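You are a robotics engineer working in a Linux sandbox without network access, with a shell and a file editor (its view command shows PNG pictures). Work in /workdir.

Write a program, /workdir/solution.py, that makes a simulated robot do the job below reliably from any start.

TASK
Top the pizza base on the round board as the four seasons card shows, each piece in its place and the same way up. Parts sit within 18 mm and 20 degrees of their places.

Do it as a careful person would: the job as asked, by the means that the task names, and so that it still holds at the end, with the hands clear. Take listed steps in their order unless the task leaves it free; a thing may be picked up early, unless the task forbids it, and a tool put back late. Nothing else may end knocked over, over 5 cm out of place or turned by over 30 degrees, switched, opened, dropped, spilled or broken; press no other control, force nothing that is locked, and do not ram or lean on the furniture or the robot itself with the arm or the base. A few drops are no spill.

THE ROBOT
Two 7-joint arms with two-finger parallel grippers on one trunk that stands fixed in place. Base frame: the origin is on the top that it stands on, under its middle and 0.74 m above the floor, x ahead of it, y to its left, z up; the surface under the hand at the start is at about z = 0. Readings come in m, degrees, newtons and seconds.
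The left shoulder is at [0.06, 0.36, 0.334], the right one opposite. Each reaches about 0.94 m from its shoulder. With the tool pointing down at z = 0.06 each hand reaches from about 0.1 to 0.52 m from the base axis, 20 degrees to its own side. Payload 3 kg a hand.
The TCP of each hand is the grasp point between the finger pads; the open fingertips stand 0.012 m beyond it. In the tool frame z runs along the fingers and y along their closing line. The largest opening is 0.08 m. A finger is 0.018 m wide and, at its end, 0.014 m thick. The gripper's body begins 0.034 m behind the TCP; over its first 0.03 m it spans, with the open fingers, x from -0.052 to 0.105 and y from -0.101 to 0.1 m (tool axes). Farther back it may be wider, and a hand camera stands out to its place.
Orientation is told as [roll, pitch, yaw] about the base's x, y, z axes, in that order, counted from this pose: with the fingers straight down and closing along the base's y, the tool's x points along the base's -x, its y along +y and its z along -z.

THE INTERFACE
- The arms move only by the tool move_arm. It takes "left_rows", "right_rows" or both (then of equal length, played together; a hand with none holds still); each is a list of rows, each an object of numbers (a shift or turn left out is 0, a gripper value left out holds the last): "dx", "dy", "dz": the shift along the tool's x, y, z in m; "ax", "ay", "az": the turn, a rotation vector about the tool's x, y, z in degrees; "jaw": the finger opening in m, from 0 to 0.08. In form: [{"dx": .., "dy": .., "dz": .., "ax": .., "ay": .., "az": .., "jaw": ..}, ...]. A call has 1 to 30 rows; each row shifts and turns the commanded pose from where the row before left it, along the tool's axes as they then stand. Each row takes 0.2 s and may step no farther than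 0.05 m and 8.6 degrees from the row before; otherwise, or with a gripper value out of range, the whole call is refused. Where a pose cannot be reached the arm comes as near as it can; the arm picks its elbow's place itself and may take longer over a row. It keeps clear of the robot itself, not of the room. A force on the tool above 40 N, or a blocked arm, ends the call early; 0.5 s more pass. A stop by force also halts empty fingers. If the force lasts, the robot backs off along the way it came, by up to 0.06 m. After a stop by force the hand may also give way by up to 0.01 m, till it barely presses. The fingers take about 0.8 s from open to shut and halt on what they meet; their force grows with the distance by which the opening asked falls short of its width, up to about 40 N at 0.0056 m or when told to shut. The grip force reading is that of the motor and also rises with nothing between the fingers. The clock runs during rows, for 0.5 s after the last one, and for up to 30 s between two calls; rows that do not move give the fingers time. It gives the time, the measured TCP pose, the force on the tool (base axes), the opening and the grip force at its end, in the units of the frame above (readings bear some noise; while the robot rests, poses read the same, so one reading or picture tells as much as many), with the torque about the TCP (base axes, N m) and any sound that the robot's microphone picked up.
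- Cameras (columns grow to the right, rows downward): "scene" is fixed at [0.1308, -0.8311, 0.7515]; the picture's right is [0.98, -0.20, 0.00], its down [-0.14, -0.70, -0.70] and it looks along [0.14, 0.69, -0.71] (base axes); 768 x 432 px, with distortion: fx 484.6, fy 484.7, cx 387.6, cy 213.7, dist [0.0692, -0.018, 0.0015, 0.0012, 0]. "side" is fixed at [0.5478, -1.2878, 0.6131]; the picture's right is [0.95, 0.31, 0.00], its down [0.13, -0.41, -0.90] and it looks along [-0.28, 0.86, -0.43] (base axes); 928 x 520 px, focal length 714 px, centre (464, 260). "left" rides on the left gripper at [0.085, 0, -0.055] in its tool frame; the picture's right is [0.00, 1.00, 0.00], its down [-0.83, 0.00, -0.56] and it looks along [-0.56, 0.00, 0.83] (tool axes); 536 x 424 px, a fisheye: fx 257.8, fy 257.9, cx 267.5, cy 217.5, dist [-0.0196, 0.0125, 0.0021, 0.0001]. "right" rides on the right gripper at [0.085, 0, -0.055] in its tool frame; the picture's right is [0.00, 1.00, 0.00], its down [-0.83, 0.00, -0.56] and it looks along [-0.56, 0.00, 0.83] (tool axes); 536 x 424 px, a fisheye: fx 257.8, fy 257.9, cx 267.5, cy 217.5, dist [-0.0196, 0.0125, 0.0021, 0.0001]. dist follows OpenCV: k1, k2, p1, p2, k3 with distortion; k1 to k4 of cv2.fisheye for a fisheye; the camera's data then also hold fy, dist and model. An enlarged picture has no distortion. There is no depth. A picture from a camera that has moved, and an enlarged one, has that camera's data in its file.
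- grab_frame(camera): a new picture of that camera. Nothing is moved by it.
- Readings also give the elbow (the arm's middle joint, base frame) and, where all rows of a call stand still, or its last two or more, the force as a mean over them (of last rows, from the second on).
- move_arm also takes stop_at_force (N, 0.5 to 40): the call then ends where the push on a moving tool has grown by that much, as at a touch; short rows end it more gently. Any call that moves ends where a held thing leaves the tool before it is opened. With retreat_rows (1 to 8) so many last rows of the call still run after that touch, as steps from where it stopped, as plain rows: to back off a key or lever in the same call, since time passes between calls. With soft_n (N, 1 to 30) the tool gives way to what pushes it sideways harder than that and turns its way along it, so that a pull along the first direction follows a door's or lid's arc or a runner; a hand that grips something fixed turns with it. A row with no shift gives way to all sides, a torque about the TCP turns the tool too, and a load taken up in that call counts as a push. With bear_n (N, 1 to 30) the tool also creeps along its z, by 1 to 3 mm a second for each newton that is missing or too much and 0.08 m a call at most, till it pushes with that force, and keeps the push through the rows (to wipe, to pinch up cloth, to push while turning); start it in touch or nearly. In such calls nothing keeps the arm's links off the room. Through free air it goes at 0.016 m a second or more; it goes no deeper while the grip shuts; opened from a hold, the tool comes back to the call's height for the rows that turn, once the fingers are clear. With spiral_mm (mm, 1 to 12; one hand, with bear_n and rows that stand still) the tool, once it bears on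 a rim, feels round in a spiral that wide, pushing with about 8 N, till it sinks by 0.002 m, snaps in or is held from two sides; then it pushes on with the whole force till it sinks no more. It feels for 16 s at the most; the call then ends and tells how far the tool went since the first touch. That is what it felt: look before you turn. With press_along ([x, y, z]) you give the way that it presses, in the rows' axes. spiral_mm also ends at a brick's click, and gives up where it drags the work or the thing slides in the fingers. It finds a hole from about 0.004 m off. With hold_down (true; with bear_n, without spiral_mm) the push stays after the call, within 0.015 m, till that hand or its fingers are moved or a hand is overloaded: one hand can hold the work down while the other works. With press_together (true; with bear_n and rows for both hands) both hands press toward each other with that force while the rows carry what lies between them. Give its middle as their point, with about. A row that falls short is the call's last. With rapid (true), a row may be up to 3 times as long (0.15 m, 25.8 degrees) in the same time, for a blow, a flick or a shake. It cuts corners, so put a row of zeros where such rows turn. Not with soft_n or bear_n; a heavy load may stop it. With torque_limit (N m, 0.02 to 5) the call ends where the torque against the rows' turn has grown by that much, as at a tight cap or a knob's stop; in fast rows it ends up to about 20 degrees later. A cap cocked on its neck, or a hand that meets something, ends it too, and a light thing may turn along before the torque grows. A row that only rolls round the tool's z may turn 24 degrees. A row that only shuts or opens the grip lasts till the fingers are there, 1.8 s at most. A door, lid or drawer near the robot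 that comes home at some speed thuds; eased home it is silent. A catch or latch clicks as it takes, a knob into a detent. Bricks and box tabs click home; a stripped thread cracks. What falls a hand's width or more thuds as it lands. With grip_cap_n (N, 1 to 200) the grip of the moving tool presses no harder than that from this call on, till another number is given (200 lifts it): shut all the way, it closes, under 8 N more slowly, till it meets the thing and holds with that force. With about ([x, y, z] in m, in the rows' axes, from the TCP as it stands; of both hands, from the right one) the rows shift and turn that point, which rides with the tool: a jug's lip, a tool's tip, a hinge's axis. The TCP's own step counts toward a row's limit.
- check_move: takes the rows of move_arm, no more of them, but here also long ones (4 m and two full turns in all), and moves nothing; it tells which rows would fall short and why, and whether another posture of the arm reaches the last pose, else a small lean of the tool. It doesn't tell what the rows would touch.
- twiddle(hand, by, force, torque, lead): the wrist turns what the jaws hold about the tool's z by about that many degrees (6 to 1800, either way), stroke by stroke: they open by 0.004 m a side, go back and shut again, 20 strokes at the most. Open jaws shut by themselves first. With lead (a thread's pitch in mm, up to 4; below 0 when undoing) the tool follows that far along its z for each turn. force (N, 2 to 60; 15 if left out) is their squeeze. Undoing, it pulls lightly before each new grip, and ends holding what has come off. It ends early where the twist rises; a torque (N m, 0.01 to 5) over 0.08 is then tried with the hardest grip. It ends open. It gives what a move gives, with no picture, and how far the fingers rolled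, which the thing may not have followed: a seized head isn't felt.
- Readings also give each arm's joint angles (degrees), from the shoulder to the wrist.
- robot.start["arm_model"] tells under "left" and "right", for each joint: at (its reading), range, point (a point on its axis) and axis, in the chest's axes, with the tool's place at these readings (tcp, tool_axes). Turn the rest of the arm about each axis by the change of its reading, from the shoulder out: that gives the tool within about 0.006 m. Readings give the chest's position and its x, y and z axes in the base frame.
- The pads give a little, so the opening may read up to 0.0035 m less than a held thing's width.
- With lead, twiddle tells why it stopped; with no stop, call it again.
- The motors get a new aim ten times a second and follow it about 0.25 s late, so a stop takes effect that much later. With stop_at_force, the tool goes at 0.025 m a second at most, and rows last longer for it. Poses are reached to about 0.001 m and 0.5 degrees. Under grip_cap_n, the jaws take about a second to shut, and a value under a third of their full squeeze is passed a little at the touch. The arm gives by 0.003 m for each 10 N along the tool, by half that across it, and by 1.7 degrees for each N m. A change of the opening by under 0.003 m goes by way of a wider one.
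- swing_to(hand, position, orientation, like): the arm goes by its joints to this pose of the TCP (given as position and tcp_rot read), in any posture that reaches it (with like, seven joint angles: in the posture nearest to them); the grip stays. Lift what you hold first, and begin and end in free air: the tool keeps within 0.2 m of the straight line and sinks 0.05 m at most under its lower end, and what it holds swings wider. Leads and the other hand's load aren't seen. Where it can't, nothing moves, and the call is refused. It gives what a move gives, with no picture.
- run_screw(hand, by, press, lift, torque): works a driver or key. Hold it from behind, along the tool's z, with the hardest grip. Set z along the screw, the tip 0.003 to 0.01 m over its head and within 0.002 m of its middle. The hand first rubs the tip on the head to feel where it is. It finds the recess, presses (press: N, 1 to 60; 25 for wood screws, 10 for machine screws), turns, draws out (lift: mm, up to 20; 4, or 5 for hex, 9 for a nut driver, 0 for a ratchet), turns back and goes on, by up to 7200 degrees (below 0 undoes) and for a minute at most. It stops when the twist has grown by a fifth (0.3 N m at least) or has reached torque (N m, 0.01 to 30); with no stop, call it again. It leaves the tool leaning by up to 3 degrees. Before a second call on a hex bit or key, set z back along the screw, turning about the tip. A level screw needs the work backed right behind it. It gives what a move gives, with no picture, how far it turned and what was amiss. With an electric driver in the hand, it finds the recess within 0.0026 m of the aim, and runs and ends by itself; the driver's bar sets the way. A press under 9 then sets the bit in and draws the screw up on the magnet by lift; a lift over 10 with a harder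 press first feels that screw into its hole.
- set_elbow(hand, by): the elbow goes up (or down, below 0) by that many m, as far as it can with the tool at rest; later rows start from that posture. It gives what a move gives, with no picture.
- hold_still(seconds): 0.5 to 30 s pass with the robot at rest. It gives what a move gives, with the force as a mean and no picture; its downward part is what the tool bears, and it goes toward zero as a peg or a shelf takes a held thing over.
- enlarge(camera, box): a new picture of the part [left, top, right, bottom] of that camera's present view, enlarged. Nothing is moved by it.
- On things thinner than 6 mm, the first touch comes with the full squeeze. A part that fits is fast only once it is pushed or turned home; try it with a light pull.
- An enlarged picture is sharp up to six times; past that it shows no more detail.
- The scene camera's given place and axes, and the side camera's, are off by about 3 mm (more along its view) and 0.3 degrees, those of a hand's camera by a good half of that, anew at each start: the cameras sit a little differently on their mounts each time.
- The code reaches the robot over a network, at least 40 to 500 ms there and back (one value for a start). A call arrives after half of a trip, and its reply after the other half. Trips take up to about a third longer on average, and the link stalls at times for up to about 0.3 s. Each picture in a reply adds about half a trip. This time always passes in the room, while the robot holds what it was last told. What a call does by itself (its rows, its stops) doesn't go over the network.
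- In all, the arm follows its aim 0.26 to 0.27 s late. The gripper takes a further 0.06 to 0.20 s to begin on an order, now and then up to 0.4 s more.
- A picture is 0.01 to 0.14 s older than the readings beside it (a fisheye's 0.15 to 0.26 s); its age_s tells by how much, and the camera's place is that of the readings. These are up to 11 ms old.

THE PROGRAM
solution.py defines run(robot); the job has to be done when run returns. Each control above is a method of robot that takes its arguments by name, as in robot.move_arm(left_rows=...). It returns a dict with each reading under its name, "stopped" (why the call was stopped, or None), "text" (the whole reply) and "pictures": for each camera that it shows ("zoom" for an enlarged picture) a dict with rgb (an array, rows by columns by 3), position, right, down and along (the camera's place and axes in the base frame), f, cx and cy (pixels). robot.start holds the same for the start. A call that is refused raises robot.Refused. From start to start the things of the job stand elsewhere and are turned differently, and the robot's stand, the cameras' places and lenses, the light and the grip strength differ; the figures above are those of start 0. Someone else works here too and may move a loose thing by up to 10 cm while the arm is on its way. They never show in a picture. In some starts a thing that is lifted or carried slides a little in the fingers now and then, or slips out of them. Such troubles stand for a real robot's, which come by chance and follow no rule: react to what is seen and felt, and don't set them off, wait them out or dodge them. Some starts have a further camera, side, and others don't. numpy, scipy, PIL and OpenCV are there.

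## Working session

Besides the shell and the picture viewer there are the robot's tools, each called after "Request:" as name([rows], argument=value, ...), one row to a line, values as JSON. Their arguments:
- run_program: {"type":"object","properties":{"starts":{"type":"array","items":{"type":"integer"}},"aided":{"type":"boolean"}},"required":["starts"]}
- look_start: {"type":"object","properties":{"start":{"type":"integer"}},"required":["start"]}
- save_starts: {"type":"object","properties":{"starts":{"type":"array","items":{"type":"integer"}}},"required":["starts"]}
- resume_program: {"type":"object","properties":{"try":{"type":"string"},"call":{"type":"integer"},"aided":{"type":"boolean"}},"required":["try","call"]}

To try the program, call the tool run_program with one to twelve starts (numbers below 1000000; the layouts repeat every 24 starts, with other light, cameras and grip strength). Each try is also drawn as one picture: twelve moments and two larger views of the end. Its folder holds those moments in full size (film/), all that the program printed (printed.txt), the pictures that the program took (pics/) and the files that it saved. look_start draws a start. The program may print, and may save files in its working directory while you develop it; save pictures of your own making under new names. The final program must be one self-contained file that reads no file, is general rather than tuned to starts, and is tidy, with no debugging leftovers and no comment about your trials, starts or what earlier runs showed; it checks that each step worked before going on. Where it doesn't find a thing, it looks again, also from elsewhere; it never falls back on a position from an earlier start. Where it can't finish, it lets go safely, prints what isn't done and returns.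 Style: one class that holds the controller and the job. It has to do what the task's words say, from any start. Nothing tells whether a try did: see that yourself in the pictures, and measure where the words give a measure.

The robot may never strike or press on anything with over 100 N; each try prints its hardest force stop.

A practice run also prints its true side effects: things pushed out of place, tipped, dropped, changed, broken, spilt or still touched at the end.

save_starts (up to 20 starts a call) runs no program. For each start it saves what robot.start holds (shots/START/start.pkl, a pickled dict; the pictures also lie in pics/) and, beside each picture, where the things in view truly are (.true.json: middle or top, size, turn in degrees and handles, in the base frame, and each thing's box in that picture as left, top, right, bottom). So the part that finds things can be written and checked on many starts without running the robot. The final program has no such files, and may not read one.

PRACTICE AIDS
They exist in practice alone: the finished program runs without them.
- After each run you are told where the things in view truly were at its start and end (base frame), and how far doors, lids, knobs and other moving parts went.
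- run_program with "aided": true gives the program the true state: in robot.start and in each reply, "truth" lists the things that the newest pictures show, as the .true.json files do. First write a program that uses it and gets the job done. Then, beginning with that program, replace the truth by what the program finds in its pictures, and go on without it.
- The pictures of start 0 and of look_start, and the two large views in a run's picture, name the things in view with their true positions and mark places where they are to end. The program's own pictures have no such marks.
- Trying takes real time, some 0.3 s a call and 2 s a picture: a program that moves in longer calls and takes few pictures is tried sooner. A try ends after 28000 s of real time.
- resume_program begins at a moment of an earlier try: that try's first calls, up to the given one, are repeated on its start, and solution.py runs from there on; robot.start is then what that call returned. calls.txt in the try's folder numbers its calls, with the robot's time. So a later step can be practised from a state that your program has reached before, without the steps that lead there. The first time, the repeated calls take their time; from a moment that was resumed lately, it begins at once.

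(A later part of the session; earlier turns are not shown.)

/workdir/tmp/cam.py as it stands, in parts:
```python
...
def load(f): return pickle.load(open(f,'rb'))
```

```bash
cd /workdir/runs; for d in 00[4-9]* 01* 02[0-7]* 03[1-9]* 04[12]*; do p=$(grep -o "class Probe" $d/solution.py 2>/dev/null | head -1); k=$(grep -cE "grip_cap_n" $d/solution.py); n=$(wc -c < $d/printed.txt); echo -n "$d:${p:+P}:$n  "; done; echo; for d in 019* 020* 021*; do echo "== $d"; head -c 900 $d/printed.txt; done
```

```text
004_start0::2623  005_start0::4392  006_start19::0  006_start21::0  006_start5::0  006_start7::0  007_start0::0  008_start0::709  009_start0::3822  010_start0::3609  011_start0::0  012_start0::0  013_start0::3747  014_start26::4025  014_start27::3709  014_start28::3896  014_start33::3908  014_start38::3896  014_start41::3766  014_start58::3781  014_start71::3754  015_start28::185  015_start41::0  016_start0:P:1474  017_start1:P:4056  018_start102:P:794  018_start107:P:838  019_start102:P:10  019_start107:P:10  019_start112:P:67  020_start112:P:719  020_start71:P:711  021_start112::1339  022_start112:P:465  022_start41:P:466  022_start71:P:463  023_start112:P:632  023_start71:P:625  024_start112:P:625  024_start41:P:625  024_start71:P:622  025_start102:P:584  025_start112:P:586  025_start41:P:613  025_start71:P:612  026_start123:P:10  027_start112:P:743  027_start71:P:743  032_start112:P:1800  032_start71:P:1684  033_start1012:P:0  033_start102:P:0  033_start112:P:0  033_start123:P:0  033_start41:P:0  033_start71:P:0  034_start41:P:0  034_start71:P:0  035_start1012:P:0  035_start41:P:0  035_start71:P:0  036_start1012:P:0  036_start71:P:0  037_start102::715  038_start102::135  039_start107:P:1166  039_start112:P:206  039_start123:P:627  039_start137:P:570  039_start141:P:535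  039_start152:P:914  041_start1012:P:230  041_start112:P:230  041_start41:P:230  041_start71:P:230  042_start1012:P:229  042_start112:P:228  042_start207:P:215  042_start216:P:224  042_start41:P:230  042_start71:P:215  
== 019_start102
calls 261
== 019_start107
calls 261
== 019_start112
Setback the fingers did not close well on the mozzarella
calls 258
== 020_start112
l cap 1 jaw 0: 1.5s 34.6/8.2 32.9/1.8 32.9/2.2 32.9/2.2 up 32.9/2.5 dn 32.9/2.1 [3]32.9/1.7 [4]29.6/0.2 [5]28.3/4.7 [6]28.3/5.3 [7]28.3/4.9 [8]28.0/5.7 [10]26.7/7.3 [12]24.7/9.7
l cap 2 jaw 0: 1.7s 33.5/5.2 32.6/2.6 32.6/2.8 32.6/2.8 up 32.6/2.5 dn 32.6/2.5 [3]32.6/2.5 [4]32.6/2.8 [5]31.9/3.6 [6]31.9/3.4 [7]31.0/4.2 [8]30.7/5.5 [10]29.2/7.6 [12]27.7/11.4
r cap 2 jaw 0.0315: 2.3s 33.4/4.5 32.7/2.3 32.7/3.1 32.7/2.8 up 32.7/2.5 dn 32.7/2.4 [3]32.7/2.7 [4]32.7/2.3 [5]29.0/11.1 [6]28.3/6.0 [7]28.3/6.5 [8]28.3/6.5 [10]27.5/8.4 [12]27.2/9.7
r cap 3 jaw 0: 2.3s 32.0/6.1 31.8/3.5 31.8/4.2 31.8/4.0 up 31.8/3.8 dn 31.8/4.1 [3]31.8/4.0 [4]31.8/3.8 [5]31.8/3.5 [6]31.8/3.7 [7]30.0/5.5 [8]30.0/4.9 [10]27.6/7.6 [12]25.6/9.4
== 020_start71
l cap 1 jaw 0: 1.7s 36.3/0.9 30.4/7.3 28.0/7.7 29.0/3.8 up 29.6/3.6 dn 29.5/4.0 [3]29.5/4.6 [4]29.5/4.3 [5]29.5/3.8 [6]29.5/4.4 [7]29.0/5.0 [8]28.5/6.3 [10]27.6/7.8 [12]26.7/8.9
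l cap 2 jaw 0: 2.2s 33.8/1.2 33.8/1.9 33.8/1.0 33.8/1.7 up 29.3/0.1! dn 0.7/0.2! [3]0.0/4.0 [4]0.0/4.8 [5]0.0/4.3 [6]0.0/4.6 [7]0.0/4.2 [8]0.0/4.0 [10]0.0/4.1 [12]0.0/4.4
r cap 2 jaw 0.0315: 1.5s 33.8/5.8 32.9/2.5 33.0/2.8 33.0/3.1 up 33.0/3.0 dn 33.0/2.3 [3]33.0/2.7 [4]33.0/3.0 [5]29.0/5.2 [6]28.5/5.5 [7]28.5/5.9 [8]28.5/5.3 [10]27.8/7.2 [12]25.7/8.6
r cap 3 jaw 0: 1.7s 35.2/2.7 35.1/2.2 35.1/1.9 35.1/2.6 up 35.2/1.4 dn 24.5/0.1! [3]0.2/28.7 [4]0.2/28.9 [5]0.2/28.5 [6]0.2/28.8 [7]0.2/28.5 [8]0.2/28.9 [10]0.2/29.1 [12]0.2/28.6
== 021_start112
1 0 1.5s 63.8/0.0 | 2.4s 48.9/0.0 | 3.3s 36.6/0.2
2 0 1.5s 64.0/0.0 | 2.4s 51.9/0.0 | 3.3s 36.6/0.0
4 0 1.5s 65.8/0.1 | 2.4s 51.5/0.0 | 3.3s 38.9/0.1
7 0 1.5s 63.1/0.0 | 2.4s 49.7/0.2 | 3.3s 37.6/0.2
20 0 1.4s 49.7/0.0 | 2.3s 27.2/0.1 | 3.3s 2.9/0.2
1 0.01 1.4s 63.5/0.0 | 2.3s 51.2/0.1 | 3.2s 36.5/0.0
2 0.01 1.4s 65.5/0.1 | 2.5s 50.4/0.1 | 3.5s 35.2/0.2
7 0.01 1.4s 63.8/0.1 | 2.3s 51.6/0.1 | 3.2s 37.0/0.1
ramp 0.001 0 2.4s 52.0/0.1 3.3s 52.0/0.1
ramp 0.001 0.001 2.8s 51.8/0.2 3.7s 51.8/0.1
ramp 0.0031 0 2.9s 33.9/0.0 4.3s 33.9/0.0
ramp 0.0031 0.001 2.3s 34.6/0.1 3.2s 34.6/0.1
t: 66.2
left_position: [0.5872, -0.0314, 0.3199]
left_tcp_rot: [0.0, -0.1, -0.2]
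left_contact_force: [0.0, -0.1, 0.3]
left_moment: [0.0, -0.03, -0.04]
left_finger_gap: 0.0346
left_grip_force: 0.1
left_joint angles: [32.4, 19.6, 4.9, 93.9, -1.9, 66.5, 37.6]
left_elbow: [0.2142, 0.258, 0.6015]
right_position: [0.3953,
```

```bash
cd /workdir; python3 tmp/mstat.py '028*' '029*' '030*' '040*' '043*' '045*' '053*' | cut -c1-6000
```

```text
left 0 0 picks 120 closures 268 slips 18
    29.6/3.9 29.8/2.9 29.9/3.4 30.3/4.1 30.7/4.0 30.9/3.0 30.9/3.8 31.1/3.1 31.1/3.3 31.1/3.4 31.2/2.3 31.4/3.4 31.6/3.6 31.7/2.5 31.7/3.1 31.7/3.3 31.8/1.3 31.8/2.3 31.8/3.1 31.9/3.4 32.0/1.9 32.1/2.7 32.1/3.1 32.1/3.2 32.2/2.5 32.2/2.8 32.2/2.9 32.2/2.9 32.2/3.1 32.2/3.2 32.3/1.9 32.3/2.2 32.3/2.4 32.3/2.6 32.3/2.8 32.4/2.7 32.4/3.2 32.5/2.3 32.5/2.9 32.6/1.8 32.6/2.4 32.7/2.9 32.8/2.2 32.8/2.2 32.8/3.1 32.9/1.2 32.9/2.0 32.9/2.3 32.9/2.5 33.0/1.7 33.0/2.0 33.1/1.7 33.2/1.8 33.3/1.6 33.3/2.3 33.4/0.8 33.4/1.2 33.5/0.6 33.5/1.3 33.5/1.5 33.5/1.7 33.5/2.1 33.6/1.1 33.6/1.6 33.6/1.7 33.7/0.2 33.7/1.2 33.7/1.8 33.9/0.9 33.9/0.9 33.9/1.1 33.9/1.4 34.0/0.0 34.0/0.9 34.0/1.4 34.0/1.7 34.2/1.1 34.3/1.3 34.4/0.5 34.4/1.2 34.5/0.9 34.5/1.0 34.5/1.1 34.5/1.2 34.6/0.8 34.6/0.9 34.6/1.2 34.6/5.1 34.7/0.3 34.7/0.7 34.7/0.7 34.7/0.7 34.7/1.1 34.8/0.9 34.9/0.3 34.9/0.5 34.9/0.9 35.0/0.6 35.1/0.1 35.3/0.5 35.9/0.8 51.4/0.0
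left 6 18 picks 12 closures 31 slips 3
    32.5/2.5 32.6/2.1 32.7/2.4 33.0/1.2 33.1/2.0 33.1/2.0 33.4/1.5 34.5/1.5 35.2/1.1
left 24 40 picks 2 closures 8 slips 0
    34.7/1.3 35.1/0.6
right 0 0 picks 5 closures 9 slips 0
    31.3/2.5 31.6/3.1 32.6/1.4 33.0/1.9 33.3/0.6
right 6 18 picks 10 closures 26 slips 2
    30.5/3.6 32.5/1.9 32.5/2.9 32.8/2.7 32.9/2.1 33.9/1.8 34.8/0.5 34.8/0.7
right 24 40 picks 124 closures 339 slips 27
    27.5/1.6 29.6/4.0 31.2/2.7 31.2/2.9 31.2/3.8 31.3/3.2 31.6/1.0 31.7/3.4 31.8/3.1 31.8/3.1 31.9/2.1 31.9/2.4 31.9/3.1 32.0/3.5 32.1/2.6 32.1/2.7 32.1/2.7 32.1/3.3 32.3/3.0 32.4/2.7 32.4/3.1 32.4/3.5 32.5/2.3 32.5/2.5 32.5/2.8 32.5/3.0 32.6/1.6 32.6/2.0 32.6/2.7 32.7/2.3 32.7/2.5 32.7/2.7 32.8/2.6 32.8/2.7 32.8/2.9 32.8/2.9 32.9/2.2 33.1/2.1 33.1/2.3 33.1/2.8 33.2/2.5 33.3/1.8 33.3/1.8 33.3/2.2 33.4/1.3 33.6/0.7 33.6/2.0 33.7/1.1 33.7/1.2 33.7/1.4 33.7/1.9 33.7/2.7 33.9/0.9 33.9/1.4 33.9/1.5 33.9/1.7 33.9/1.8 33.9/1.8 33.9/1.8 34.0/1.4 34.0/2.0 34.1/0.9 34.1/1.0 34.1/1.7 34.1/2.0 34.2/1.8 34.3/0.9 34.3/1.0 34.3/1.3 34.5/0.5 34.5/0.7 34.6/1.0 34.6/1.2 34.6/2.0 34.7/0.7 34.7/0.8 34.8/0.9 34.8/1.0 34.8/1.0 34.9/0.9 34.9/0.9 35.0/1.2 35.2/1.0 35.2/1.1 35.2/1.2 35.3/0.4 35.3/0.4 35.3/0.7 35.3/0.9 35.4/0.9 35.4/0.9 35.4/1.3 35.7/0.6 35.7/0.8 35.8/0.8 35.8/0.8 36.2/0.5

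36.8/0.5>25.3 SLIP | 36.5/0.4>19.8 SLIP | 36.5/0.7>30.9 | 36.4/0.4>35.1 | 36.3/0.6>36.2 | 36.2/1.7>36.2,23.3 SLIP | 36.1/0.6>35.1 | 36.1/1.0>32.5,31.6 | 36.0/0.7>42.9,0.0 SLIP | 36.0/0.5>43.1,0.0 SLIP | 35.9/0.9>35.9 | 35.9/1.6>35.8 | 35.8/0.5>21.7 SLIP | 35.8/1.6>35.8 | 35.7/0.9>35.7 | 35.7/1.6>35.7 | 35.6/0.7>35.4,34.0 | 35.5/1.8>35.5,34.6 | 35.4/0.3>35.4 | 35.4/1.4>35.4 | 35.4/1.6>35.3 | 35.4/1.6>35.4,34.5 | 35.4/1.6>35.3 | 35.4/1.6>35.4 | 35.3/1.6>35.3 | 35.3/1.7>35.2 | 35.3/1.7>35.2 | 35.3/1.8>35.3 | 35.3/0.5>24.5 SLIP | 35.3/1.6>35.3 | 35.3/1.2>43.4,0.0 SLIP | 35.3/1.7>35.2 | 35.2/2.3>35.0 | 35.1/1.8>27.5,29.2 | 35.0/1.7>35.0 | 35.0/2.0>35.2 | 34.9/1.1>34.9 | 34.9/1.3>34.9 | 34.9/1.0>23.3 SLIP | 34.9/0.9>23.5 SLIP | 34.9/1.3>34.9 | 34.9/1.4>34.8 | 34.9/1.0>24.4 SLIP | 34.9/1.1>34.9 | 34.9/1.3>34.9 | 34.9/1.3>42.8,0.0 SLIP | 34.9/1.1>42.9,0.0 SLIP | 34.9/1.4>42.8,0.1 SLIP | 34.9/1.7>34.8 | 34.8/1.6>34.8 | 34.8/1.0>34.8 | 34.8/1.0>34.7 | 34.8/1.8>34.5 | 34.8/1.2>34.8 | 34.8/1.2>34.7 | 34.8/1.7>34.8 | 34.8/1.2>34.7 | 34.7/0.6>34.6 | 34.7/1.4>34.7 | 34.7/0.9>34.7 | 34.7/1.1>34.7 | 34.7/1.3>22.1 SLIP | 34.7/1.0>34.7 | 34.7/1.0>34.7 | 34.7/1.5>34.6 | 34.7/1.1>34.7 | 34.7/1.3>42.4,0.0 SLIP | 34.6/1.6>34.6 | 34.6/1.2>34.5 | 34.6/1.4>34.6 | 34.6/2.2>34.6 | 34.6/1.1>34.6 | 34.5/2.4>34.0 | 34.5/1.5>34.5 | 34.4/0.5>34.5 | 34.4/1.2>34.4 | 34.4/1.0>34.4 | 34.3/1.0>34.3 | 34.3/1.7>34.5 | 34.3/1.8>34.3 | 34.3/1.1>34.2 | 34.3/2.5>33.9 | 34.3/1.3>34.3 | 34.3/1.0>33.1 | 34.2/0.0>31.9,32.5 | 34.2/1.1>34.0 | 34.2/1.9>34.2 | 34.1/2.3>33.5 | 34.1/2.2>42.9,0.0 SLIP | 34.1/1.4>34.1 | 34.0/1.1>33.3 | 34.0/1.1>33.9 | 33.9/2.1>33.9 | 33.9/1.3>33.9 | 33.9/1.2>33.9 | 33.9/1.0>33.9 | 33.9/1.2>43.1,0.0 SLIP | 33.8/1.3>33.8 | 33.8/1.8>33.8 | 33.8/2.0>43.1,0.2 SLIP | 33.7/1.4>34.0 | 33.7/1.7>33.7 |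 33.7/1.0>33.7 | 33.7/1.9>33.7 | 33.7/1.5>22.4 SLIP | 33.6/1.4>32.7 | 33.6/1.5>33.6 | 33.6/2.2>33.7 | 33.6/1.0>33.3 | 33.5/1.2>33.5 | 33.4/0.7>33.4 | 33.4/1.2>31.2,32.1 | 33.4/1.2>33.4,43.3,0.2 SLIP | 33.4/1.9>33.4 | 33.4/1.4>43.1,0.0 SLIP | 33.4/2.4>33.4 | 33.2/1.9>33.9 | 33.2/1.9>33.0 | 33.1/2.3>33.0 | 32.9/1.8>32.9 | 32.5/2.4>32.5 | 32.0/2.1>32.4,42.8,0.0 SLIP | 31.9/1.3>31.8 | 31.8/0.8>31.7 | 31.4/1.0>31.4 | 31.2/0.0>32.9 | 31.0/0.1>31.8 | 30.9/1.8>32.9 | 36.0/4.9>23.1 SLIP | 36.0/5.3>33.9 | 35.9/6.5>32.8 | 35.7/6.5>42.6,0.0 SLIP | 35.6/7.4>43.1,0.0 SLIP | 35.6/8.2>33.7 | 35.4/5.6>34.0 | 35.4/9.0>22.5 SLIP | 35.3/6.7>24.6 SLIP | 35.3/5.5>34.3 | 35.2/7.3>22.7 SLIP | 35.2/7.6>33.5 | 35.2/6.1>32.9 | 35.2/7.2>42.7,0.8 SLIP | 35.1/7.9>42.7,0.1 SLIP | 35.0/3.6>34.3 | 35.0/6.6>33.3 | 35.0/6.7>33.0 | 35.0/4.9>33.9 | 34.9/6.7>21.2 SLIP | 34.9/5.3>34.2 | 34.8/5.3>34.1 | 34.8/6.3>33.9 | 34.8/3.3>34.1 | 34.8/9.4>43.2,0.0 SLIP | 34.7/5.6>32.8 | 34.7/6.0>27.3 SLIP | 34.7/9.0>33.1 | 34.6/3.4>34.0 | 34.6/6.5>32.4 | 34.6/8.8>32.6 | 34.5/5.5>33.6 | 34.5/9.1>33.0 | 34.5/7.9>32.6 | 34.5/5.4>33.3 | 34.4/3.7>33.9 | 34.4/6.2>32.5 | 34.4/7.8>32.6 | 34.3/6.1>33.1 | 34.3/8.5>32.4 | 34.3/5.0>21.9 SLIP | 34.2/3.6>33.7 | 34.2/4.2>33.5 | 34.2/7.4>32.5 | 34.2/9.0>24.7 SLIP | 34.1/5.0>33.3 | 34.1/7.3>34.1 | 34.1/7.7>32.3 | 34.1/4.4>33.5 | 34.1/6.2>32.9 | 34.1/4.9>42.3,0.0 SLIP | 34.1/5.6>28.7 SLIP | 34.0/3.6>32.1 | 34.0/4.1>33.7 | 34.0/5.8>23.9 SLIP | 33.9/8.4>33.2 | 33.9/9.3>32.3 | 33.9/4.4>33.3 | 33.9/6.6>31.6 | 33.9/6.7>31.7 | 33.9/8.9>31.8 | 33.9/2.7>31.6,32.6 | 33.8/3.9>32.6 | 33.8/3.3>32.0 | 33.8/6.0>32.5 | 33.7/5.2>32.2 | 33.7/6.8>32.2 | 33.7/4.4>33.1 | 33.7/6.6>32.3 | 33.7/3.9>32.3 | 33.6/8.2>32.9 | 33.6/3.1>33.7 | 33.6/4.7>43.0,0.1 SLIP | 33.6/6.6>33.2 | 33.5/4.6>29.6 | 33.5/8.1>32.2 | 33.5/5.7>32.8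 | 33.5/4.0>43.5,0.0 SLIP | 33.4/7.4>32.7 | 33.4/7.7>32.1 | 33.4/7.6>32.8 | 33.4/4.9>31.8 | 33.4/5.2>32.5 | 33.3/8.5>31.1 | 33.3/4.1>32.8 | 33.3/4.2>43.3,0.8 SLIP | 33.3/6.2>32.5 | 33.3/4.3>42.9,0.0 SLIP | 33.2/6.3>32.4 | 33.2/4.8>32.6 | 33.1/13.0>31.1 | 33.1/6.3>32.2 | 33.1/10.5>32.8 | 33.1/3.6>33.1 | 33.0/6.0>32.3 | 33.0/7.1>32.0 | 33.0/6.7>32.2,43.0,0.3 SLIP | 33.0/5.0>32.1 | 32.9/4.7>32.7 | 32.9/6.0>32.1 | 32.9/4.8>31.3,43.3,0.0 SLIP | 32.8/2.9>32.8 | 32.8/11.5>32.6 | 32.8/4.0>32.3 | 32.7/5.2>32.7,15.7 SLIP | 32.7/6.8>31.8 | 32.7/10.4>32.4 | 32.7/13.3>32.7 | 32.7/4.3>32.5 | 32.7/4.5>32.2 | 32.7/4.4>32.5 | 32.6/4.3>31.4 | 32.6/9.7>33.9 | 32.6/6.6>31.2 | 32.6/9.1>32.6,42.2,0.3 SLIP | 32.5/2.8>32.5 | 32.5/7.7>32.2 | 32.5/6.4>32.6 | 32.5/3.9>30.5 | 32.5/3.3>42.7,0.0 SLIP | 32.3/4.7>32.1 | 32.2/6.6>30.9 | 32.2/15.1>30.7 | 32.2/9.1>32.8 | 32.2/7.1>32.1 | 32.2/5.7>43.0,0.1 SLIP | 32.2/5.9>29.6 | 32.1/3.1>31.9 | 32.1/8.4>30.3 | 32.1/5.3>31.2 | 32.1/7.1>33.1 | 32.1/7.9>31.7 | 32.0/9.4>31.7 | 32.0/6.5>31.9 | 31.8/6.8>31.8,42.7,0.0 SLIP | 31.8/4.3>32.7 | 31.7/10.8>31.3 | 31.7/11.0>32.5 | 31.7/7.3>32.2 | 31.6/14.5>31.1 | 31.6/5.7>31.2 | 31.5/5.1>29.9 | 31.4/12.7>29.8 | 30.9/7.5>31.9 | 30.1/7.4>51.4
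```

```bash
cd /workdir/runs; for d in 022_start41 023_start71 024_start41 025_start41 027_start71; do echo "== $d"; sed -n '/^class Probe/,$p' $d/solution.py | grep -E "mode|jaw|cap" | grep -v "plan_transfer" | sed 's/^ *//' | cut -c1-210; for e in ${d%%_*}_start*; do cat $e/printed.txt | cut -c1-260; done; done
```

```text
== 022_start41
for piece, mode in zip(pieces, 'ABCD'):
self.travel(hand, pose(0.04), jaw=0.051); self.move(hand, [pose(plan.take_z)], step=0.005, stop_at_force=3)
out = [mode]
if mode == 'A': self.move(hand, [], jaw=0.0315, grip_cap_n=7)
ramp = np.linspace(0.040, 0.030, 11) if mode == 'C' else np.linspace(0.040, 0.032, 13)
self.state = self.robot.move_arm(**{hand + '_rows': [{'jaw': float(j)} for j in ramp]}, grip_cap_n=7)
if mode in 'BD':
self.move(hand, [], jaw=0.051)
A 31.7/0.0! 26.8/19.0 31.3/1.0 31.5/0.7 33.7/0.0 32.8/0.2 32.9/0.1 26.3/17.0
B 36.3/0.1! ^32.2/0.0 30.6/1.8 ^32.7/0.1 32.2/0.6 ^32.2/0.3 35.2/0.0 ^32.3/0.8 25.7/12.6 ^32.1/0.1 32.3/1.6 ^32.2/1.2 34.1/0.1 ^33.7/0.0 31.8/1.2 ^31.8/0.3
C 30.2/2.5! 30.3/2.0 30.3/0.6 32.0/0.0! 30.3/0.1! 30.1/1.6 29.7/2.0 29.9/0.0!
D 32.5/0.6 ^32.5/0.4 31.8/0.9 ^32.1/0.1 33.6/0.1 ^31.8/0.0 32.0/0.4 ^32.0/0.3 32.1/0.4 ^32.1/0.6 35.3/0.1 ^32.2/0.1 34.0/0.1 ^31.9/0.1 31.6/0.1 ^31.6/0.5
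A 33.1/2.8 32.4/7.7 32.0/2.3 31.6/1.8! 31.4/1.2 31.1/1.2! 31.5/1.4! 32.0/1.7
B 32.6/3.0 ^32.6/3.2 36.2/0.1 ^32.3/1.8 31.9/1.8! ^31.9/1.9 32.2/2.6 ^32.2/1.4 31.8/0.0! ^32.1/0.6 37.2/0.1! ^34.7/0.0 32.3/0.1 ^34.1/0.0 33.9/0.0 ^32.0/0.1
C 31.1/5.6 31.7/4.4 30.6/5.4 30.5/4.7 30.5/2.5 24.7/12.9! 31.2/4.0! 29.6/0.0
D 32.4/1.1 ^32.3/0.8 34.0/0.0 ^36.1/0.2 31.4/2.2 ^32.1/0.7! 32.1/7.4 ^32.0/0.1 32.2/0.6 ^32.2/1.0 33.2/0.0 ^33.1/0.1 30.4/2.2 ^32.3/0.1 31.7/0.5 ^31.7/0.2
A 43.5/0.1! 31.9/3.5 32.3/7.8 32.0/1.7 33.3/0.0 30.7/4.6 32.8/0.1 30.9/5.6
B 32.3/0.6 ^32.3/0.7 32.0/1.2 ^32.0/0.2! 33.0/9.6 ^31.8/0.0 33.6/0.0 ^33.6/0.0 33.4/0.0 ^31.4/0.0 32.7/0.1 ^32.7/0.0 32.6/0.1 ^32.6/0.0 31.5/0.3 ^31.5/0.3
C 30.7/3.4 29.9/2.8 33.3/0.1! 30.0/0.0 30.3/0.2 30.6/0.2 30.5/0.1 30.7/0.0
D 32.9/2.4 ^32.9/3.0 32.5/3.1! ^32.4/3.1 33.4/5.7 ^32.8/2.9 32.6/2.9 ^32.6/2.6 31.8/0.1! ^32.3/0.5 32.1/1.5 ^31.5/1.0! 35.3/0.0! ^32.6/0.1 32.5/1.1 ^32.3/0.5
== 023_start71
for piece, mode in zip(pieces, 'ABCD'):
self.travel(hand, pose(0.04), jaw=0.051); self.move(hand, [pose(plan.take_z)], step=0.005, stop_at_force=3)
out = [mode]
if mode == 'A': self.move(hand, [], jaw=0, grip_cap_n=1)
if mode == 'B': self.move(hand, [], jaw=0, grip_cap_n=2.5)
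if mode == 'C': self.move(hand, [], jaw=0.040, grip_cap_n=200); self.move(hand, [], jaw=0.0335)
if mode == 'D': self.move(hand, [], jaw=0.0335, grip_cap_n=200)
self.move(hand, [], jaw=0.051)
A 35.2/0.7 >31.1/4.0 35.1/0.8 >30.5/2.3 35.3/0.9 >29.7/11.3 32.0/3.4 >31.3/2.7 30.6/11.6 >28.9/4.2 32.4/1.0 >32.2/0.8 31.9/2.0 >31.9/1.1 32.3/1.2 >32.3/0.5
B 32.9/5.5 >32.3/3.5 33.2/5.7 >32.4/3.4 32.0/4.6 >31.8/3.7 34.6/1.8 >30.9/4.9 34.4/1.8 >30.6/5.3 33.4/3.3 >33.2/2.2 32.9/5.3 >32.2/2.9 34.1/2.2 >29.1/12.0
C 33.9/0.1! >33.7/1.4 33.7/1.0 >33.7/0.7 34.0/2.0! >36.1/0.0! 33.7/1.2! >33.7/1.7 33.7/1.0 >33.8/1.3! 33.0/0.2! >33.4/0.8 33.6/0.0! >33.5/0.3 29.1/19.0 >33.5/0.5
D 34.2/2.0 >34.2/2.0 33.6/1.7! >33.6/2.5 34.0/2.2 >34.0/1.7 33.8/2.2! >33.8/2.2 34.1/1.9 >34.1/1.8 33.2/3.2 >36.8/0.0! 35.9/0.0! >33.6/1.5 34.8/5.9! >33.8/2.1
A 35.3/0.6 >35.3/0.9 35.5/0.6 >35.5/0.9 36.4/0.6 >32.6/2.7 33.7/5.7 >32.6/3.0 35.6/0.6 >35.6/0.7 35.5/0.6 >35.5/1.2 36.0/1.1 >36.0/1.0 35.3/0.7 >35.3/1.2
B 34.1/1.5 >27.3/9.7 32.1/8.1 >27.8/4.4 31.0/10.6 >27.0/5.1 31.3/0.4 >26.2/0.0 28.5/1.9 >27.3/3.3 27.3/8.0 >27.1/5.0 30.0/1.8 >27.3/4.4 27.2/0.3 >27.1/5.3
C 33.9/0.2! >33.5/2.0 33.3/0.0! >33.5/0.2 33.7/0.8 >33.6/0.0 33.6/0.0 >33.6/0.7 33.7/0.1 >33.7/0.6 33.7/0.2 >33.8/0.5 33.6/0.3 >33.6/0.3 34.0/0.0 >34.0/0.2
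D 33.9/2.5! >33.9/1.7 33.7/2.7! >33.6/2.4 34.0/1.8! >34.0/2.2 33.9/2.2! >33.9/2.3 33.3/10.1 >33.8/0.5! 34.0/0.7 >33.8/0.5 33.7/1.2 >33.9/0.4 34.2/0.8 >33.9/0.9
== 024_start41
for piece, mode in zip(pieces, 'ABCD'):
self.travel(hand, pose(0.04), jaw=0.051); self.move(hand, [pose(plan.take_z)], step=0.005, stop_at_force=3)
out = [mode]
cap, jaw = dict(A=(1, 0.0315), B=(2, 0.0315), C=(1, 0.033), D=(2, 0.030))[mode]
self.move(hand, [], jaw=jaw, grip_cap_n=cap)
self.move(hand, [], jaw=0.046)
A 35.2/0.7 >32.1/3.2! 34.3/1.0 >34.3/1.3 34.1/0.6 >34.1/0.5 34.5/1.0 >34.5/0.9 34.1/0.9 >34.1/1.4 33.9/1.7 >33.8/1.0 35.3/0.9 >35.3/0.8 33.2/6.5 >31.7/2.8!
B 33.8/1.5 >32.6/3.1 34.6/8.0 >32.1/3.2 33.7/5.0 >32.9/2.5 31.7/4.5 >32.6/7.4! 34.4/2.3 >34.1/1.5 34.9/0.8 >34.9/0.7 34.2/1.6 >34.1/1.6 35.0/1.2 >31.8/1.9!
C 36.0/0.5 >33.0/0.0! 33.0/0.8 >33.2/1.0! 34.0/0.9 >46.9/0.1! 33.1/1.0 >33.1/0.6! 33.7/9.7 >33.1/0.2! 32.6/1.2 >33.2/0.5 33.4/0.0 >33.4/0.3 32.4/0.9 >32.4/0.6
D 33.5/1.7 >33.5/2.2 33.7/0.2 >31.3/5.0 34.6/8.4 >32.8/2.8 33.9/6.6 >32.5/2.8 33.7/1.5 >33.7/2.3 34.2/4.7 >33.4/2.1 34.0/5.7 >32.9/2.2 34.5/1.9 >34.6/1.3
A 35.3/0.7 >35.3/0.4 35.6/0.8 >35.6/0.4 33.1/2.7 >33.1/2.4 34.6/1.4 >34.6/1.7 34.7/1.6 >34.7/1.0 35.4/0.8 >32.1/2.8 35.5/0.5 >35.5/0.4 33.4/2.1 >32.9/2.0
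B 32.9/0.9 >32.5/2.9 33.5/6.5 >32.6/3.0! 34.8/1.3 >34.6/0.8 35.0/1.4 >32.9/2.7 33.3/0.8 >46.1/0.0! 32.1/6.7 >31.3/0.0! 31.4/1.8! >31.4/0.9 31.8/1.0 >31.4/0.0!
C 35.7/1.0 >35.7/1.4 36.1/0.7 >36.1/1.0 36.1/0.6 >36.1/0.2 36.4/0.4 >33.8/2.3! 35.9/0.8 >35.9/0.6 36.4/0.7 >36.4/0.7 36.5/0.3 >34.2/2.0 36.5/0.9 >36.5/0.9
D 33.2/5.4 >32.5/3.7 35.2/1.5 >32.1/3.4 35.0/1.0 >35.0/1.5 35.4/1.2 >30.0/0.0! 30.9/0.5 >29.8/0.8 29.3/3.3 >30.0/0.4 30.1/0.4 >30.0/0.5! 25.3/15.8 >30.0/0.6
A 35.4/0.7 >35.4/0.6 36.2/0.6 >32.4/3.1 36.5/0.6 >33.0/2.8 36.4/7.7 >33.7/2.5 35.8/1.2 >35.8/1.2 34.7/7.1 >33.6/2.1 35.9/0.9 >35.9/0.4 33.6/4.5 >32.4/3.1
B 34.0/6.5 >32.6/2.1 34.7/1.1 >40.0/0.1! 31.8/1.2 >31.7/0.8 31.2/0.7! >31.2/1.3 28.5/22.6 >31.5/0.0! 31.4/0.0 >31.4/0.1 31.6/0.0 >31.6/0.0 30.8/0.9 >31.7/0.0
C 36.3/0.1 >36.3/0.7 36.5/0.7 >32.9/0.5! 33.3/0.6 >33.3/0.8 32.6/1.3 >33.2/0.4 33.6/0.5 >33.0/0.2 28.0/17.2 >33.1/0.1 33.1/0.1 >33.1/0.4 33.5/0.4 >33.5/0.3
D 32.9/7.4 >31.7/4.1 33.6/5.4 >32.9/2.6 34.0/3.3 >33.7/2.3 34.6/1.7 >34.6/1.3 35.1/1.9 >35.1/2.0 34.4/8.1 >33.2/2.4 34.8/1.4 >34.8/1.6 33.8/4.7 >33.5/2.3
== 025_start41
for piece, mode in zip(pieces, '1230'):
out = [mode + ':']
self.move(hand, self.route(hand, self.pose(hand), pose(0.03)), jaw=0.051); self.move(hand, [pose(plan.take_z)], step=0.005, stop_at_force=3)
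self.move(hand, [], jaw=0, grip_cap_n=1); note()
self.move(hand, [], jaw=0.044); self.move(hand, [pose(0.035)])
1: 35.4/0.8 ^35.3/0.3 35.3; 34.5/0.9 ^34.4/1.1 34.4; 33.2/7.7 ^32.4/3.2 32.4; 33.7/7.8 ^32.5/2.9 32.5; 33.3/1.6 ^33.7/2.3 33.7; 36.1/0.8 ^36.1/0.7 36.1;
2: 35.2/1.3 ^35.1/0.3 35.1; 35.1/6.1 ^34.0/1.9 34.0; 36.0/0.4 ^35.8/1.0 35.8; 34.0/1.1 ^34.0/0.7 34.0; 35.3/1.0 ^35.2/0.5 35.2; 35.4/0.5 ^35.4/0.3 35.4;
3: 35.2/5.0 ^32.5/3.3 32.5; 34.6/0.6 ^34.9/1.0 34.9; 32.6/7.4 ^32.7/3.1 32.7; 36.3/0.8 ^25.3/0.1! 0.0; 0.2/1.1 ^0.2/1.3 0.2;
0: 35.3/1.4 ^35.1/1.0 35.1; 36.4/0.2 ^22.8/0.1! 0.0; 32.3/4.6 ^32.7/3.1 32.7; 36.3/1.1 ^36.3/1.1 36.3; 32.8/6.1 ^32.3/3.0 32.3; 36.5/0.8 ^25.8/0.0! 0.0;
1: 35.2/0.7 ^25.3/0.0! 0.0; 33.6/5.4 ^32.6/2.9 32.6; 35.1/1.4 ^35.1/1.0 35.1; 35.2/0.4 ^35.2/0.7 35.2; 35.7/0.1 ^35.7/0.8 35.7; 36.7/1.2 ^25.9/0.1! 0.0;
2: 35.4/9.5 ^33.5/2.2 33.5; 34.6/3.3 ^34.0/1.6 34.0; 33.3/4.5 ^32.6/2.5 32.6; 34.1/1.5 ^33.9/1.2 34.0; 35.0/0.6 ^35.2/0.8 35.2; 34.4/1.7 ^34.3/1.3 34.3;
3: 36.6/0.6 ^32.2/2.4 30.3; 35.2/0.8 ^35.2/1.0 35.2; 34.9/1.9 ^34.9/1.5 34.9; 34.3/1.3 ^34.3/0.9 34.3; 34.5/1.3 ^34.5/1.1 34.5; 33.6/3.9 ^33.0/2.4 33.0;
0: 35.5/1.3 ^35.5/0.6 35.5; 35.6/9.3 ^33.7/2.3 33.7; 35.9/0.7 ^35.9/1.0 35.9; 36.3/0.5 ^19.8/0.0! 0.2; 0.0/15.0 ^0.0/15.4 0.0;
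1: 35.4/0.8 ^35.3/0.8 35.3; 34.4/1.1 ^34.4/1.0 34.4; 36.0/0.7 ^35.8/1.0 35.8; 35.7/0.3 ^35.6/0.6 35.6; 35.4/1.7 ^35.6/0.4 35.6; 36.3/0.9 ^31.8/3.1 31.9;
2: 36.4/1.1 ^35.9/0.7 35.9; 31.8/5.9 ^30.4/3.1 30.4; 35.2/0.5 ^30.1/3.1 30.5; 34.7/0.8 ^34.7/0.6 34.7; 35.1/0.9 ^24.4/0.0! 0.0; 36.5/0.2 ^31.6/2.7 31.6;
3: 36.2/0.5 ^36.2/0.2 36.2; 33.4/1.2 ^32.2/3.2 32.2; 35.6/0.8 ^35.6/0.3 35.6; 35.2/1.1 ^34.6/0.7 34.6; 33.3/8.1 ^30.8/3.8 30.9; 31.9/12.5 ^31.8/3.8 32.0;
0: 35.3/0.9 ^35.3/0.7 35.3; 33.4/2.0 ^33.2/1.9 33.2; 35.7/1.5 ^35.7/0.6 35.7; 34.9/1.6 ^34.9/1.1 34.9; 36.1/0.5 ^36.0/0.5 36.0; 35.4/0.8 ^35.4/0.8 35.4;
1: 35.4/0.6 ^35.4/0.7 35.4; 34.2/1.5 ^34.2/1.1 34.2; 33.9/0.8 ^34.0/1.1 34.0; 35.1/0.9 ^35.1/0.0 35.1; 36.2/0.9 ^36.2/0.8 36.2; 33.6/1.4 ^33.6/1.6 33.6;
2: 32.6/3.9 ^32.2/2.7 32.2; 31.9/3.3 ^31.9/2.7 31.9; 35.2/1.4 ^35.2/1.5 35.1; 34.8/1.1 ^34.8/1.4 34.8; 35.4/0.8 ^35.4/0.7 35.4; 35.2/1.2 ^35.2/1.1 35.2;
3: 35.5/1.3 ^35.5/1.6 35.5; 37.4/0.6 ^33.3/2.4 30.7; 35.4/0.5 ^35.4/1.1 35.4; 35.3/0.3 ^21.4/0.3! 0.0; 35.7/0.3 ^23.7/0.0! 0.0; 35.1/1.5 ^35.1/0.5 35.1;
0: 34.8/7.7 ^33.5/1.5 33.5; 34.6/0.9 ^34.6/1.2 34.6; 36.1/0.1 ^32.7/2.4 33.0; 35.3/1.0 ^35.3/0.7 35.2; 34.1/0.9 ^34.2/1.0 34.2; 35.8/1.2 ^35.8/0.8 35.8;
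== 027_start71
for piece, caps in [(s[0], [3] * 14), (s[1], [3, 6, 9, 12]), (s[2], [3, 6, 9, 12, 16]), (of('tomato')[2], [200]), (of('tomato')[1], [4] * 5), (of('olive')[2], [200]), (of('olive')[1], [4] * 5), (of('mushroom')[
self.move(hand, self.route(hand, self.pose(hand), pose(0.04)), jaw=plan.opening, grip_cap_n=200); self.move(hand, [pose(plan.take_z)], step=0.003, stop_at_force=3)
for cap in caps:
self.move(hand, [], jaw=0, grip_cap_n=cap); note()
if len(set(caps)) == 1: self.move(hand, [], jaw=plan.opening)
self.move(hand, [], jaw=plan.opening); self.move(hand, [pose(0.05)])
saus: 28.3/5.4 >28.3/5.1 28.8/2.9 >28.8/2.1 28.4/5.3 >28.4/5.5 28.5/5.3 >28.5/4.5 29.0/1.8 >29.0/1.7 29.1/2.6 >29.1/2.6 28.3/5.7 >28.6/4.5 28.3/5.2 >28.4/5.8 27.3/11.6 >28.3/5.7 28.4/5.2 >28.4/5.0 28.2/5.1 >28.2/5.0 28.2/5.0 >28.2/4.5 28.3/5.8 >28.3/6.0 28.4/5
saus: 29.2/3.2 >29.2/2.8 28.3/5.3 >28.3/5.4 28.5/6.6 >28.5/6.6 27.9/9.9 >27.9/9.5
saus: 29.2/1.7 >29.2/1.9 28.1/7.1 >28.1/7.1 28.1/6.9 >28.1/7.7 27.6/10.1 >27.6/10.3 27.2/13.9 >27.2/13.9
toma: 26.8/39.0 >26.8/38.5
toma: 29.5/3.7 >29.5/2.9 29.4/3.0 >29.4/3.2 29.3/4.6 >29.3/4.8 28.8/4.2 >28.8/4.8 29.0/4.9 >29.0/4.5
oliv: 16.2/39.5 >16.1/38.8
oliv: 17.8/4.8 >17.8/5.0 17.8/4.1 >17.8/4.2 17.8/6.7 >17.8/6.3 17.9/4.6 >17.9/4.8 17.9/4.5 >17.9/4.6
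mush: 28.9/38.1 >28.9/38.7
saus: 28.9/2.7 >28.9/3.1 28.4/11.0 >28.7/3.9 29.2/2.3 >29.2/2.4 28.4/4.2 >28.4/4.9 29.2/2.6 >29.2/2.4 28.8/2.5 >28.8/2.9 28.1/5.2 >28.2/5.3 28.6/5.4 >28.6/5.5 28.3/5.2 >28.3/5.3 29.1/2.5 >29.1/2.3 28.5/4.8 >28.5/4.2 28.8/3.2 >28.8/3.1 28.8/4.4 >28.8/3.9 28.9/3
saus: 28.8/2.9 >28.8/3.0 28.4/5.3 >28.4/5.2 28.1/6.3 >28.1/6.8 27.4/9.0 >27.4/9.3
saus: 28.7/3.7 >28.7/3.6 28.7/3.5 >28.7/3.4 28.0/8.2 >28.0/8.3 27.6/10.6 >27.6/10.1 27.4/13.2 >27.4/13.6
toma: 27.2/37.1 >27.2/36.7
toma: 29.3/2.7 >29.3/2.8 28.5/5.5 >28.5/5.9 28.7/6.7 >28.7/6.6 29.0/4.1 >29.0/4.5 29.0/4.1 >29.0/4.1
oliv: 16.7/37.4 >16.7/37.3
oliv: 18.3/2.1 >18.3/2.8 18.1/2.7 >18.1/3.0 18.1/3.6 >18.1/3.6 18.0/4.9 >18.0/5.0 18.2/4.1 >18.2/4.2
mush: 28.4/36.7 >28.4/36.6
```

```bash
cd /workdir/runs; for d in 033_start41 034_start41 035_start41 036_start71; do echo "== $d"; sed -n '/^class Probe/,$p' $d/solution.py | sed -n '/for i in range/,/f.write/p' | sed 's/^ *//' | cut -c1-170 | head -14; head -9 $d/closures.txt; done; for d in 041* 042*; do echo "== $d"; cat $d/printed.txt | tr '\n' ';' | sed 's/lowest//g'; echo; done
```

```text
== 033_start41
for i in range(18):
mode = 'ABC'[(i + n) % 3]
self.move(hand, [], jaw=0.041 if mode == 'C' else 0.051)
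if mode == 'B':
self.state = self.robot.move_arm(**{hand + '_rows': [{'jaw': 0.0, 'dx': 0.001}, {'dx': -0.001}] + [{'dz': 0.0}] * 10}, grip_cap_n=1)
else:
self.move(hand, [], jaw=0.0, grip_cap_n=1)
a = rd()
self.move(hand, [], rest=8); b = rd()
f.write('%s %d %s %d %s %s\n' % (hand, plan.lean, mode, i, a, b)); f.flush()
left 24 A 0 34.6 0.8 34.6 1.3
left 24 B 1 32.6 3.0 32.6 2.9
left 24 C 2 35.4 0.5 29.0 2.1
left 0 B 0 32.9 11.8 32.1 3.2
left 0 C 1 35.7 0.6 35.3 0.6
left 0 A 2 32.6 6.0 30.7 3.6
left 0 B 3 34.4 10.6 31.6 3.2
left 0 C 4 34.3 9.9 30.9 3.6
left 0 A 5 33.6 4.5 32.1 3.1
== 034_start41
for i in range(16):
self.move(hand, [], jaw=0.042)
cap = (1, 2, 3, 1)[(i + n) % 4]
t0 = self.state['t']; out = []
extra = i // 4 % 3
for k in range(5):
sign = -sign
rows = [{'dx': 0.0005 * sign}]
if k == 0: rows[0]['jaw'] = 0.0; rows += [{'dz': 0.0}] * extra
self.state = self.robot.move_arm(**{hand + '_rows': rows}, grip_cap_n=cap if k == 0 else 1)
out.append(rd())
f.write('%s %d cap%d x%d %s\n' % (hand, i, cap, extra, ' '.join(out))); f.flush()
left 0 cap1 x0 2.2:33.1/3.3 3.2:32.9/2.4 4.3:32.9/2.4 5.3:32.9/2.2 6.4:32.9/2.0
left 1 cap2 x0 1.5:33.1/6.5 2.5:32.3/3.3 3.6:32.3/2.8 4.6:32.3/2.9 5.7:32.3/3.0
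left 2 cap3 x0 2.3:33.3/0.8 4.0:29.8/12.4 5.6:29.7/3.4 6.7:30.5/3.4 7.7:30.6/3.5
left 3 cap1 x0 2.1:32.5/7.5 3.7:30.1/3.6 4.8:30.4/3.7 5.9:30.4/3.2 6.9:30.4/3.4
left 4 cap1 x1 2.7:30.2/3.5 3.8:30.2/3.0 4.8:30.2/3.4 5.9:30.2/3.5 7.0:30.2/3.3
left 5 cap2 x1 2.5:30.0/5.6 3.7:30.0/3.7 4.9:30.3/3.5 6.0:30.3/3.9 7.0:30.3/3.2
left 6 cap3 x1 2.8:28.5/1.3 3.9:29.4/3.6 4.9:29.8/3.0 6.0:30.2/3.5 7.1:30.2/4.0
left 7 cap1 x1 1.9:33.0/1.6 3.0:32.9/0.6 4.1:32.9/1.2 5.1:33.0/1.8 6.2:33.0/1.3
left 8 cap1 x2 2.2:33.8/1.2 3.3:33.8/1.1 4.5:33.8/0.7 5.5:33.8/1.7 6.6:33.8/0.9
== 035_start41
for i in range(24):
self.move(hand, [], jaw=0.051); self.t0 = self.state['t']
self.move(hand, [], jaw=0.0, grip_cap_n=1)
out = [rd()]; mode = '-'
if self.grip_force(hand) > 1.5 or self.gap(hand) < 0.0345:
count += 1
mode = 'NSB'[(count + n) % 3]
if mode != 'N': time.sleep(1.0); self.t0 += 1
opt = {'grip_cap_n': 2.5} if mode == 'B' and (self.grip_force(hand) > 2.5 or self.gap(hand) < 0.0315) else {}
for k in range(3):
self.state = self.robot.move_arm(**{hand + '_rows': [{'dz': -0.0005}, {'dz': 0.0}, {'dz': 0.0}, {'dz': 0.0005}]}, **opt)
opt = {}
out.append(rd())
f.write('%s %d %s %s\n' % (hand, i, mode, ' '.join(out))); f.flush()
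left 0 S 4.1:0.0/6.1 1.6:0.0/6.1 1.7:0.0/6.0 1.6:0.0/6.3
left 0 - 2.0:35.8/1.3
left 1 B 2.6:31.5/9.8 1.6:32.0/3.7 1.7:32.0/3.6 1.7:32.0/3.7
left 2 N 2.9:32.7/12.2 2.2:32.2/2.7 1.7:32.0/3.2 2.2:32.3/2.8
left 3 S 2.8:33.8/11.9 2.2:30.9/3.4 2.3:31.3/3.5 1.6:31.3/3.6
left 4 B 2.9:33.2/4.4 2.6:29.5/4.2 1.6:29.5/3.7 1.7:29.5/3.7
left 5 N 2.8:30.7/13.1 1.7:29.8/3.3 2.2:30.3/3.7 1.7:30.3/2.8
left 6 S 2.2:34.3/0.8 1.7:33.4/1.1 1.7:33.4/0.9 1.7:33.4/0.5
left 7 B 2.3:34.0/1.2 1.7:33.9/0.5 1.6:33.9/0.5 1.7:33.9/0.9
== 036_start71
for i in range(10):
self.move(hand, [], jaw=0.058); self.t0 = self.state['t']
sign = -sign
self.state = self.robot.move_arm(**{hand + '_rows': [{'dx': 0.0005 * sign, 'jaw': 0.0}]}, grip_cap_n=1)
out = [rd()]
time.sleep(3.0); self.t0 += 3
for k in range(3):
sign = -sign
self.state = self.robot.move_arm(**{hand + '_rows': [{'dx': 0.0005 * sign}]})
out.append(rd())
f.write('%s %d %s\n' % (hand, i, ' '.join(out))); f.flush()
left 0 2.7:34.5/1.0 0.9:34.5/1.3 0.9:34.5/1.0 0.9:34.5/1.0
left 1 2.5:33.9/0.8 0.9:33.9/1.2 0.9:33.9/1.2 0.9:33.9/1.3
left 2 2.4:33.4/3.8 0.9:32.5/1.9 0.9:32.5/1.6 0.9:32.5/1.6
left 3 2.5:33.8/1.0 0.9:33.8/1.2 0.9:33.8/0.9 0.9:33.8/0.8
left 4 2.5:34.0/0.8 0.9:34.0/1.0 0.9:34.0/0.6 0.9:34.0/0.9
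left 5 2.7:35.3/1.0 0.9:34.6/1.0 0.9:34.6/0.8 0.9:34.6/1.1
left 6 3.7:31.0/11.5 0.9:29.6/3.5 0.9:29.6/3.8 0.9:29.6/4.1
left 0 2.9:34.7/0.8 0.9:34.7/1.2 0.9:34.7/0.1 0.9:34.7/0.8
left 1 3.0:33.4/5.2 0.8:32.3/2.0 1.0:32.3/1.7 0.9:32.3/2.7
== 041_start1012
A left [245.  99.] n 18 slips 2  [28.5 29.3 29.7];B left [247.  38.] n 20 slips 0  [26.4 29.  29.5];A right [ 222. -420.] n 20 slips 0  [30.  31.1 32.4];B right [ 238. -491.] n 20 slips 0  [31.2 31.3 31.4];
== 041_start112
A left [251. 116.] n 19 slips 1  [29.8 30.1 30.1];B left [238.  53.] n 19 slips 1  [30.2 30.4 30.7];A right [ 248. -393.] n 20 slips 0  [30.6 32.  32.1];B right [ 242. -455.] n 20 slips 0  [30.4 32.  32.1];
== 041_start41
A left [187. 115.] n 20 slips 0  [29.4 31.4 32.2];B left [183.  49.] n 20 slips 0  [29.8 30.  30.1];A right [ 238. -401.] n 20 slips 0  [28.7 29.4 29.7];B right [ 250. -465.] n 20 slips 0  [28.8 29.6 29.7];
== 041_start71
A left [192.  85.] n 20 slips 0  [30.7 31.3 31.9];B left [215.  25.] n 20 slips 0  [29.6 30.2 30.2];A right [ 261. -404.] n 20 slips 0  [27.2 27.7 28.9];B right [ 267. -470.] n 20 slips 0  [30.1 30.3 30.5];
== 042_start1012
C left [254.  97.] n 9 slips 2  [31.  31.  31.7];C left [250.  29.] n 14 slips 2  [30.5 30.6 30.7];C right [ 232. -419.] n 16 slips 0  [31.9 32.2 32.4];C right [ 231. -487.] n 14 slips 2  [33.7 34.9 35.1];
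== 042_start112
C left [252. 117.] n 4 slips 1  [31.7 33.7 35. ];C left [255.  54.] n 8 slips 1  [28.7 30.2 32.3];C right [ 246. -390.] n 15 slips 1  [30.9 31.5 31.5];C right [ 239. -458.] n 13 slips 2  [25.9 29.7 31. ];
== 042_start207
C left [298.  91.] n 10 slips 6  [31.8 33.4 33.4];C left [253.  41.] n 15 slips 1  [30.1 30.4 30.6];C right [ 250. -396.] n 16 slips 0  [31.4 32.3 32.3];C right [ 243. -457.] n 0 slips 0  [];
== 042_start216
C left [273. 116.] n 13 slips 2  [30.2 30.4 30.6];C left [284.  50.] n 15 slips 1  [30.2 30.5 30.8];C right [ 228. -413.] n 2 slips 2  [29.8 31.4];C right [ 225. -476.] n 15 slips 1  [30.8 30.9 32. ];
== 042_start41
C left [225. 114.] n 12 slips 3  [31.3 31.3 32.6];C left [184.  47.] n 12 slips 4  [29.5 29.7 30.7];C right [ 247. -400.] n 16 slips 0  [30.  30.  30.8];C right [ 246. -465.] n 15 slips 1  [30.7 33.1 33.1];
== 042_start71
C left [194.  86.] n 5 slips 0  [27.8 31.  31.9];C left [195.  23.] n 1 slips 2  [33.];C right [ 262. -406.] n 4 slips 0  [28.1 35.1 35.6];C right [ 285. -467.] n 4 slips 2  [29.3 35.  35.2];
```

```bash
cd /workdir/runs; cut -c1-150 032_start71/printed.txt | head -14; python3 - <<'EOF'
import pickle,glob
p=pickle.load(open(sorted(glob.glob('/workdir/runs/053_start252/p0*.pkl'))[12],'rb'))
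T=p['truth']; print(type(T), list(T) if isinstance(T,dict) else ''); T=T['things'] if isinstance(T,dict) else T
print([t for t in T if 'mozz' in t['name']][0])
EOF
```

```text
left 33.0: c39.1/0.1 w33.0/0.1 v33.5/1.7! dz8.3 Fz2.5 ^33.1/0.0 [[0.192, 0.087, 0.015]] 33.5;
    c39.1/0.1 w33.2/0.1 v33.2/0.2! dz9.9 Fz0.7 ^33.2/0.0 [[0.192, 0.088, 0.015]] 33.2;
    c39.0/0.0 w32.9/0.0 v33.3/2.4! dz8.5 Fz3.3 ^32.6/0.0 [[0.191, 0.087, 0.015]] 32.6;
    c39.0/0.1 w32.8/0.0 v32.9/0.3! dz9.3 Fz0.7 ^32.8/0.0 [[0.192, 0.087, 0.015]] 32.8;
    c38.7/0.1 w32.9/0.1 v32.7/0.2! dz10.5 Fz0.7 ^32.6/0.1 [[0.191, 0.086, 0.015]] 32.6;
   
left 34.5: c38.6/0.1 w34.6/0.1 v34.7/1.8! dz8.0 Fz1.3 ^34.4/0.1 [] 34.4;
    c38.7/0.1 w34.3/0.1 v34.3/0.0 dz1.0 Fz0.4 ^34.3/0.1 [] 34.3;
    c38.5/0.1 w34.9/0.1 v34.9/0.2 dz1.3 Fz-0.5 ^34.9/0.0 [] 34.9;
    c38.5/0.1 w34.8/0.1 v34.8/0.1 dz1.9 Fz0.2 ^34.8/0.0 [] 34.8;
    c38.4/0.0 w34.5/0.1 v34.5/0.0 dz1.5 Fz-0.1 ^34.5/0.1 [] 34.5;
   
right 33.0: c39.4/0.1 w33.3/0.0 v33.3/0.1! dz10.9 Fz-0.5 ^33.3/0.1 [[0.262, -0.406, 0.015]] 33.3;
    c38.8/0.1 w32.8/0.2 v33.1/0.6! dz7.5 Fz0.7 ^33.2/0.1 [[0.258, -0.406, 0.014]] 33.2;
<class 'list'> 
{'name': 'mozzarella slice', 'centre': [0.249, -0.457, 0.015], 'size': [0.038, 0.036, 0.013], 'yaw': -89.0, 'tilt': 0, 'foot_top_z': [0.008, 0.021]}
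```

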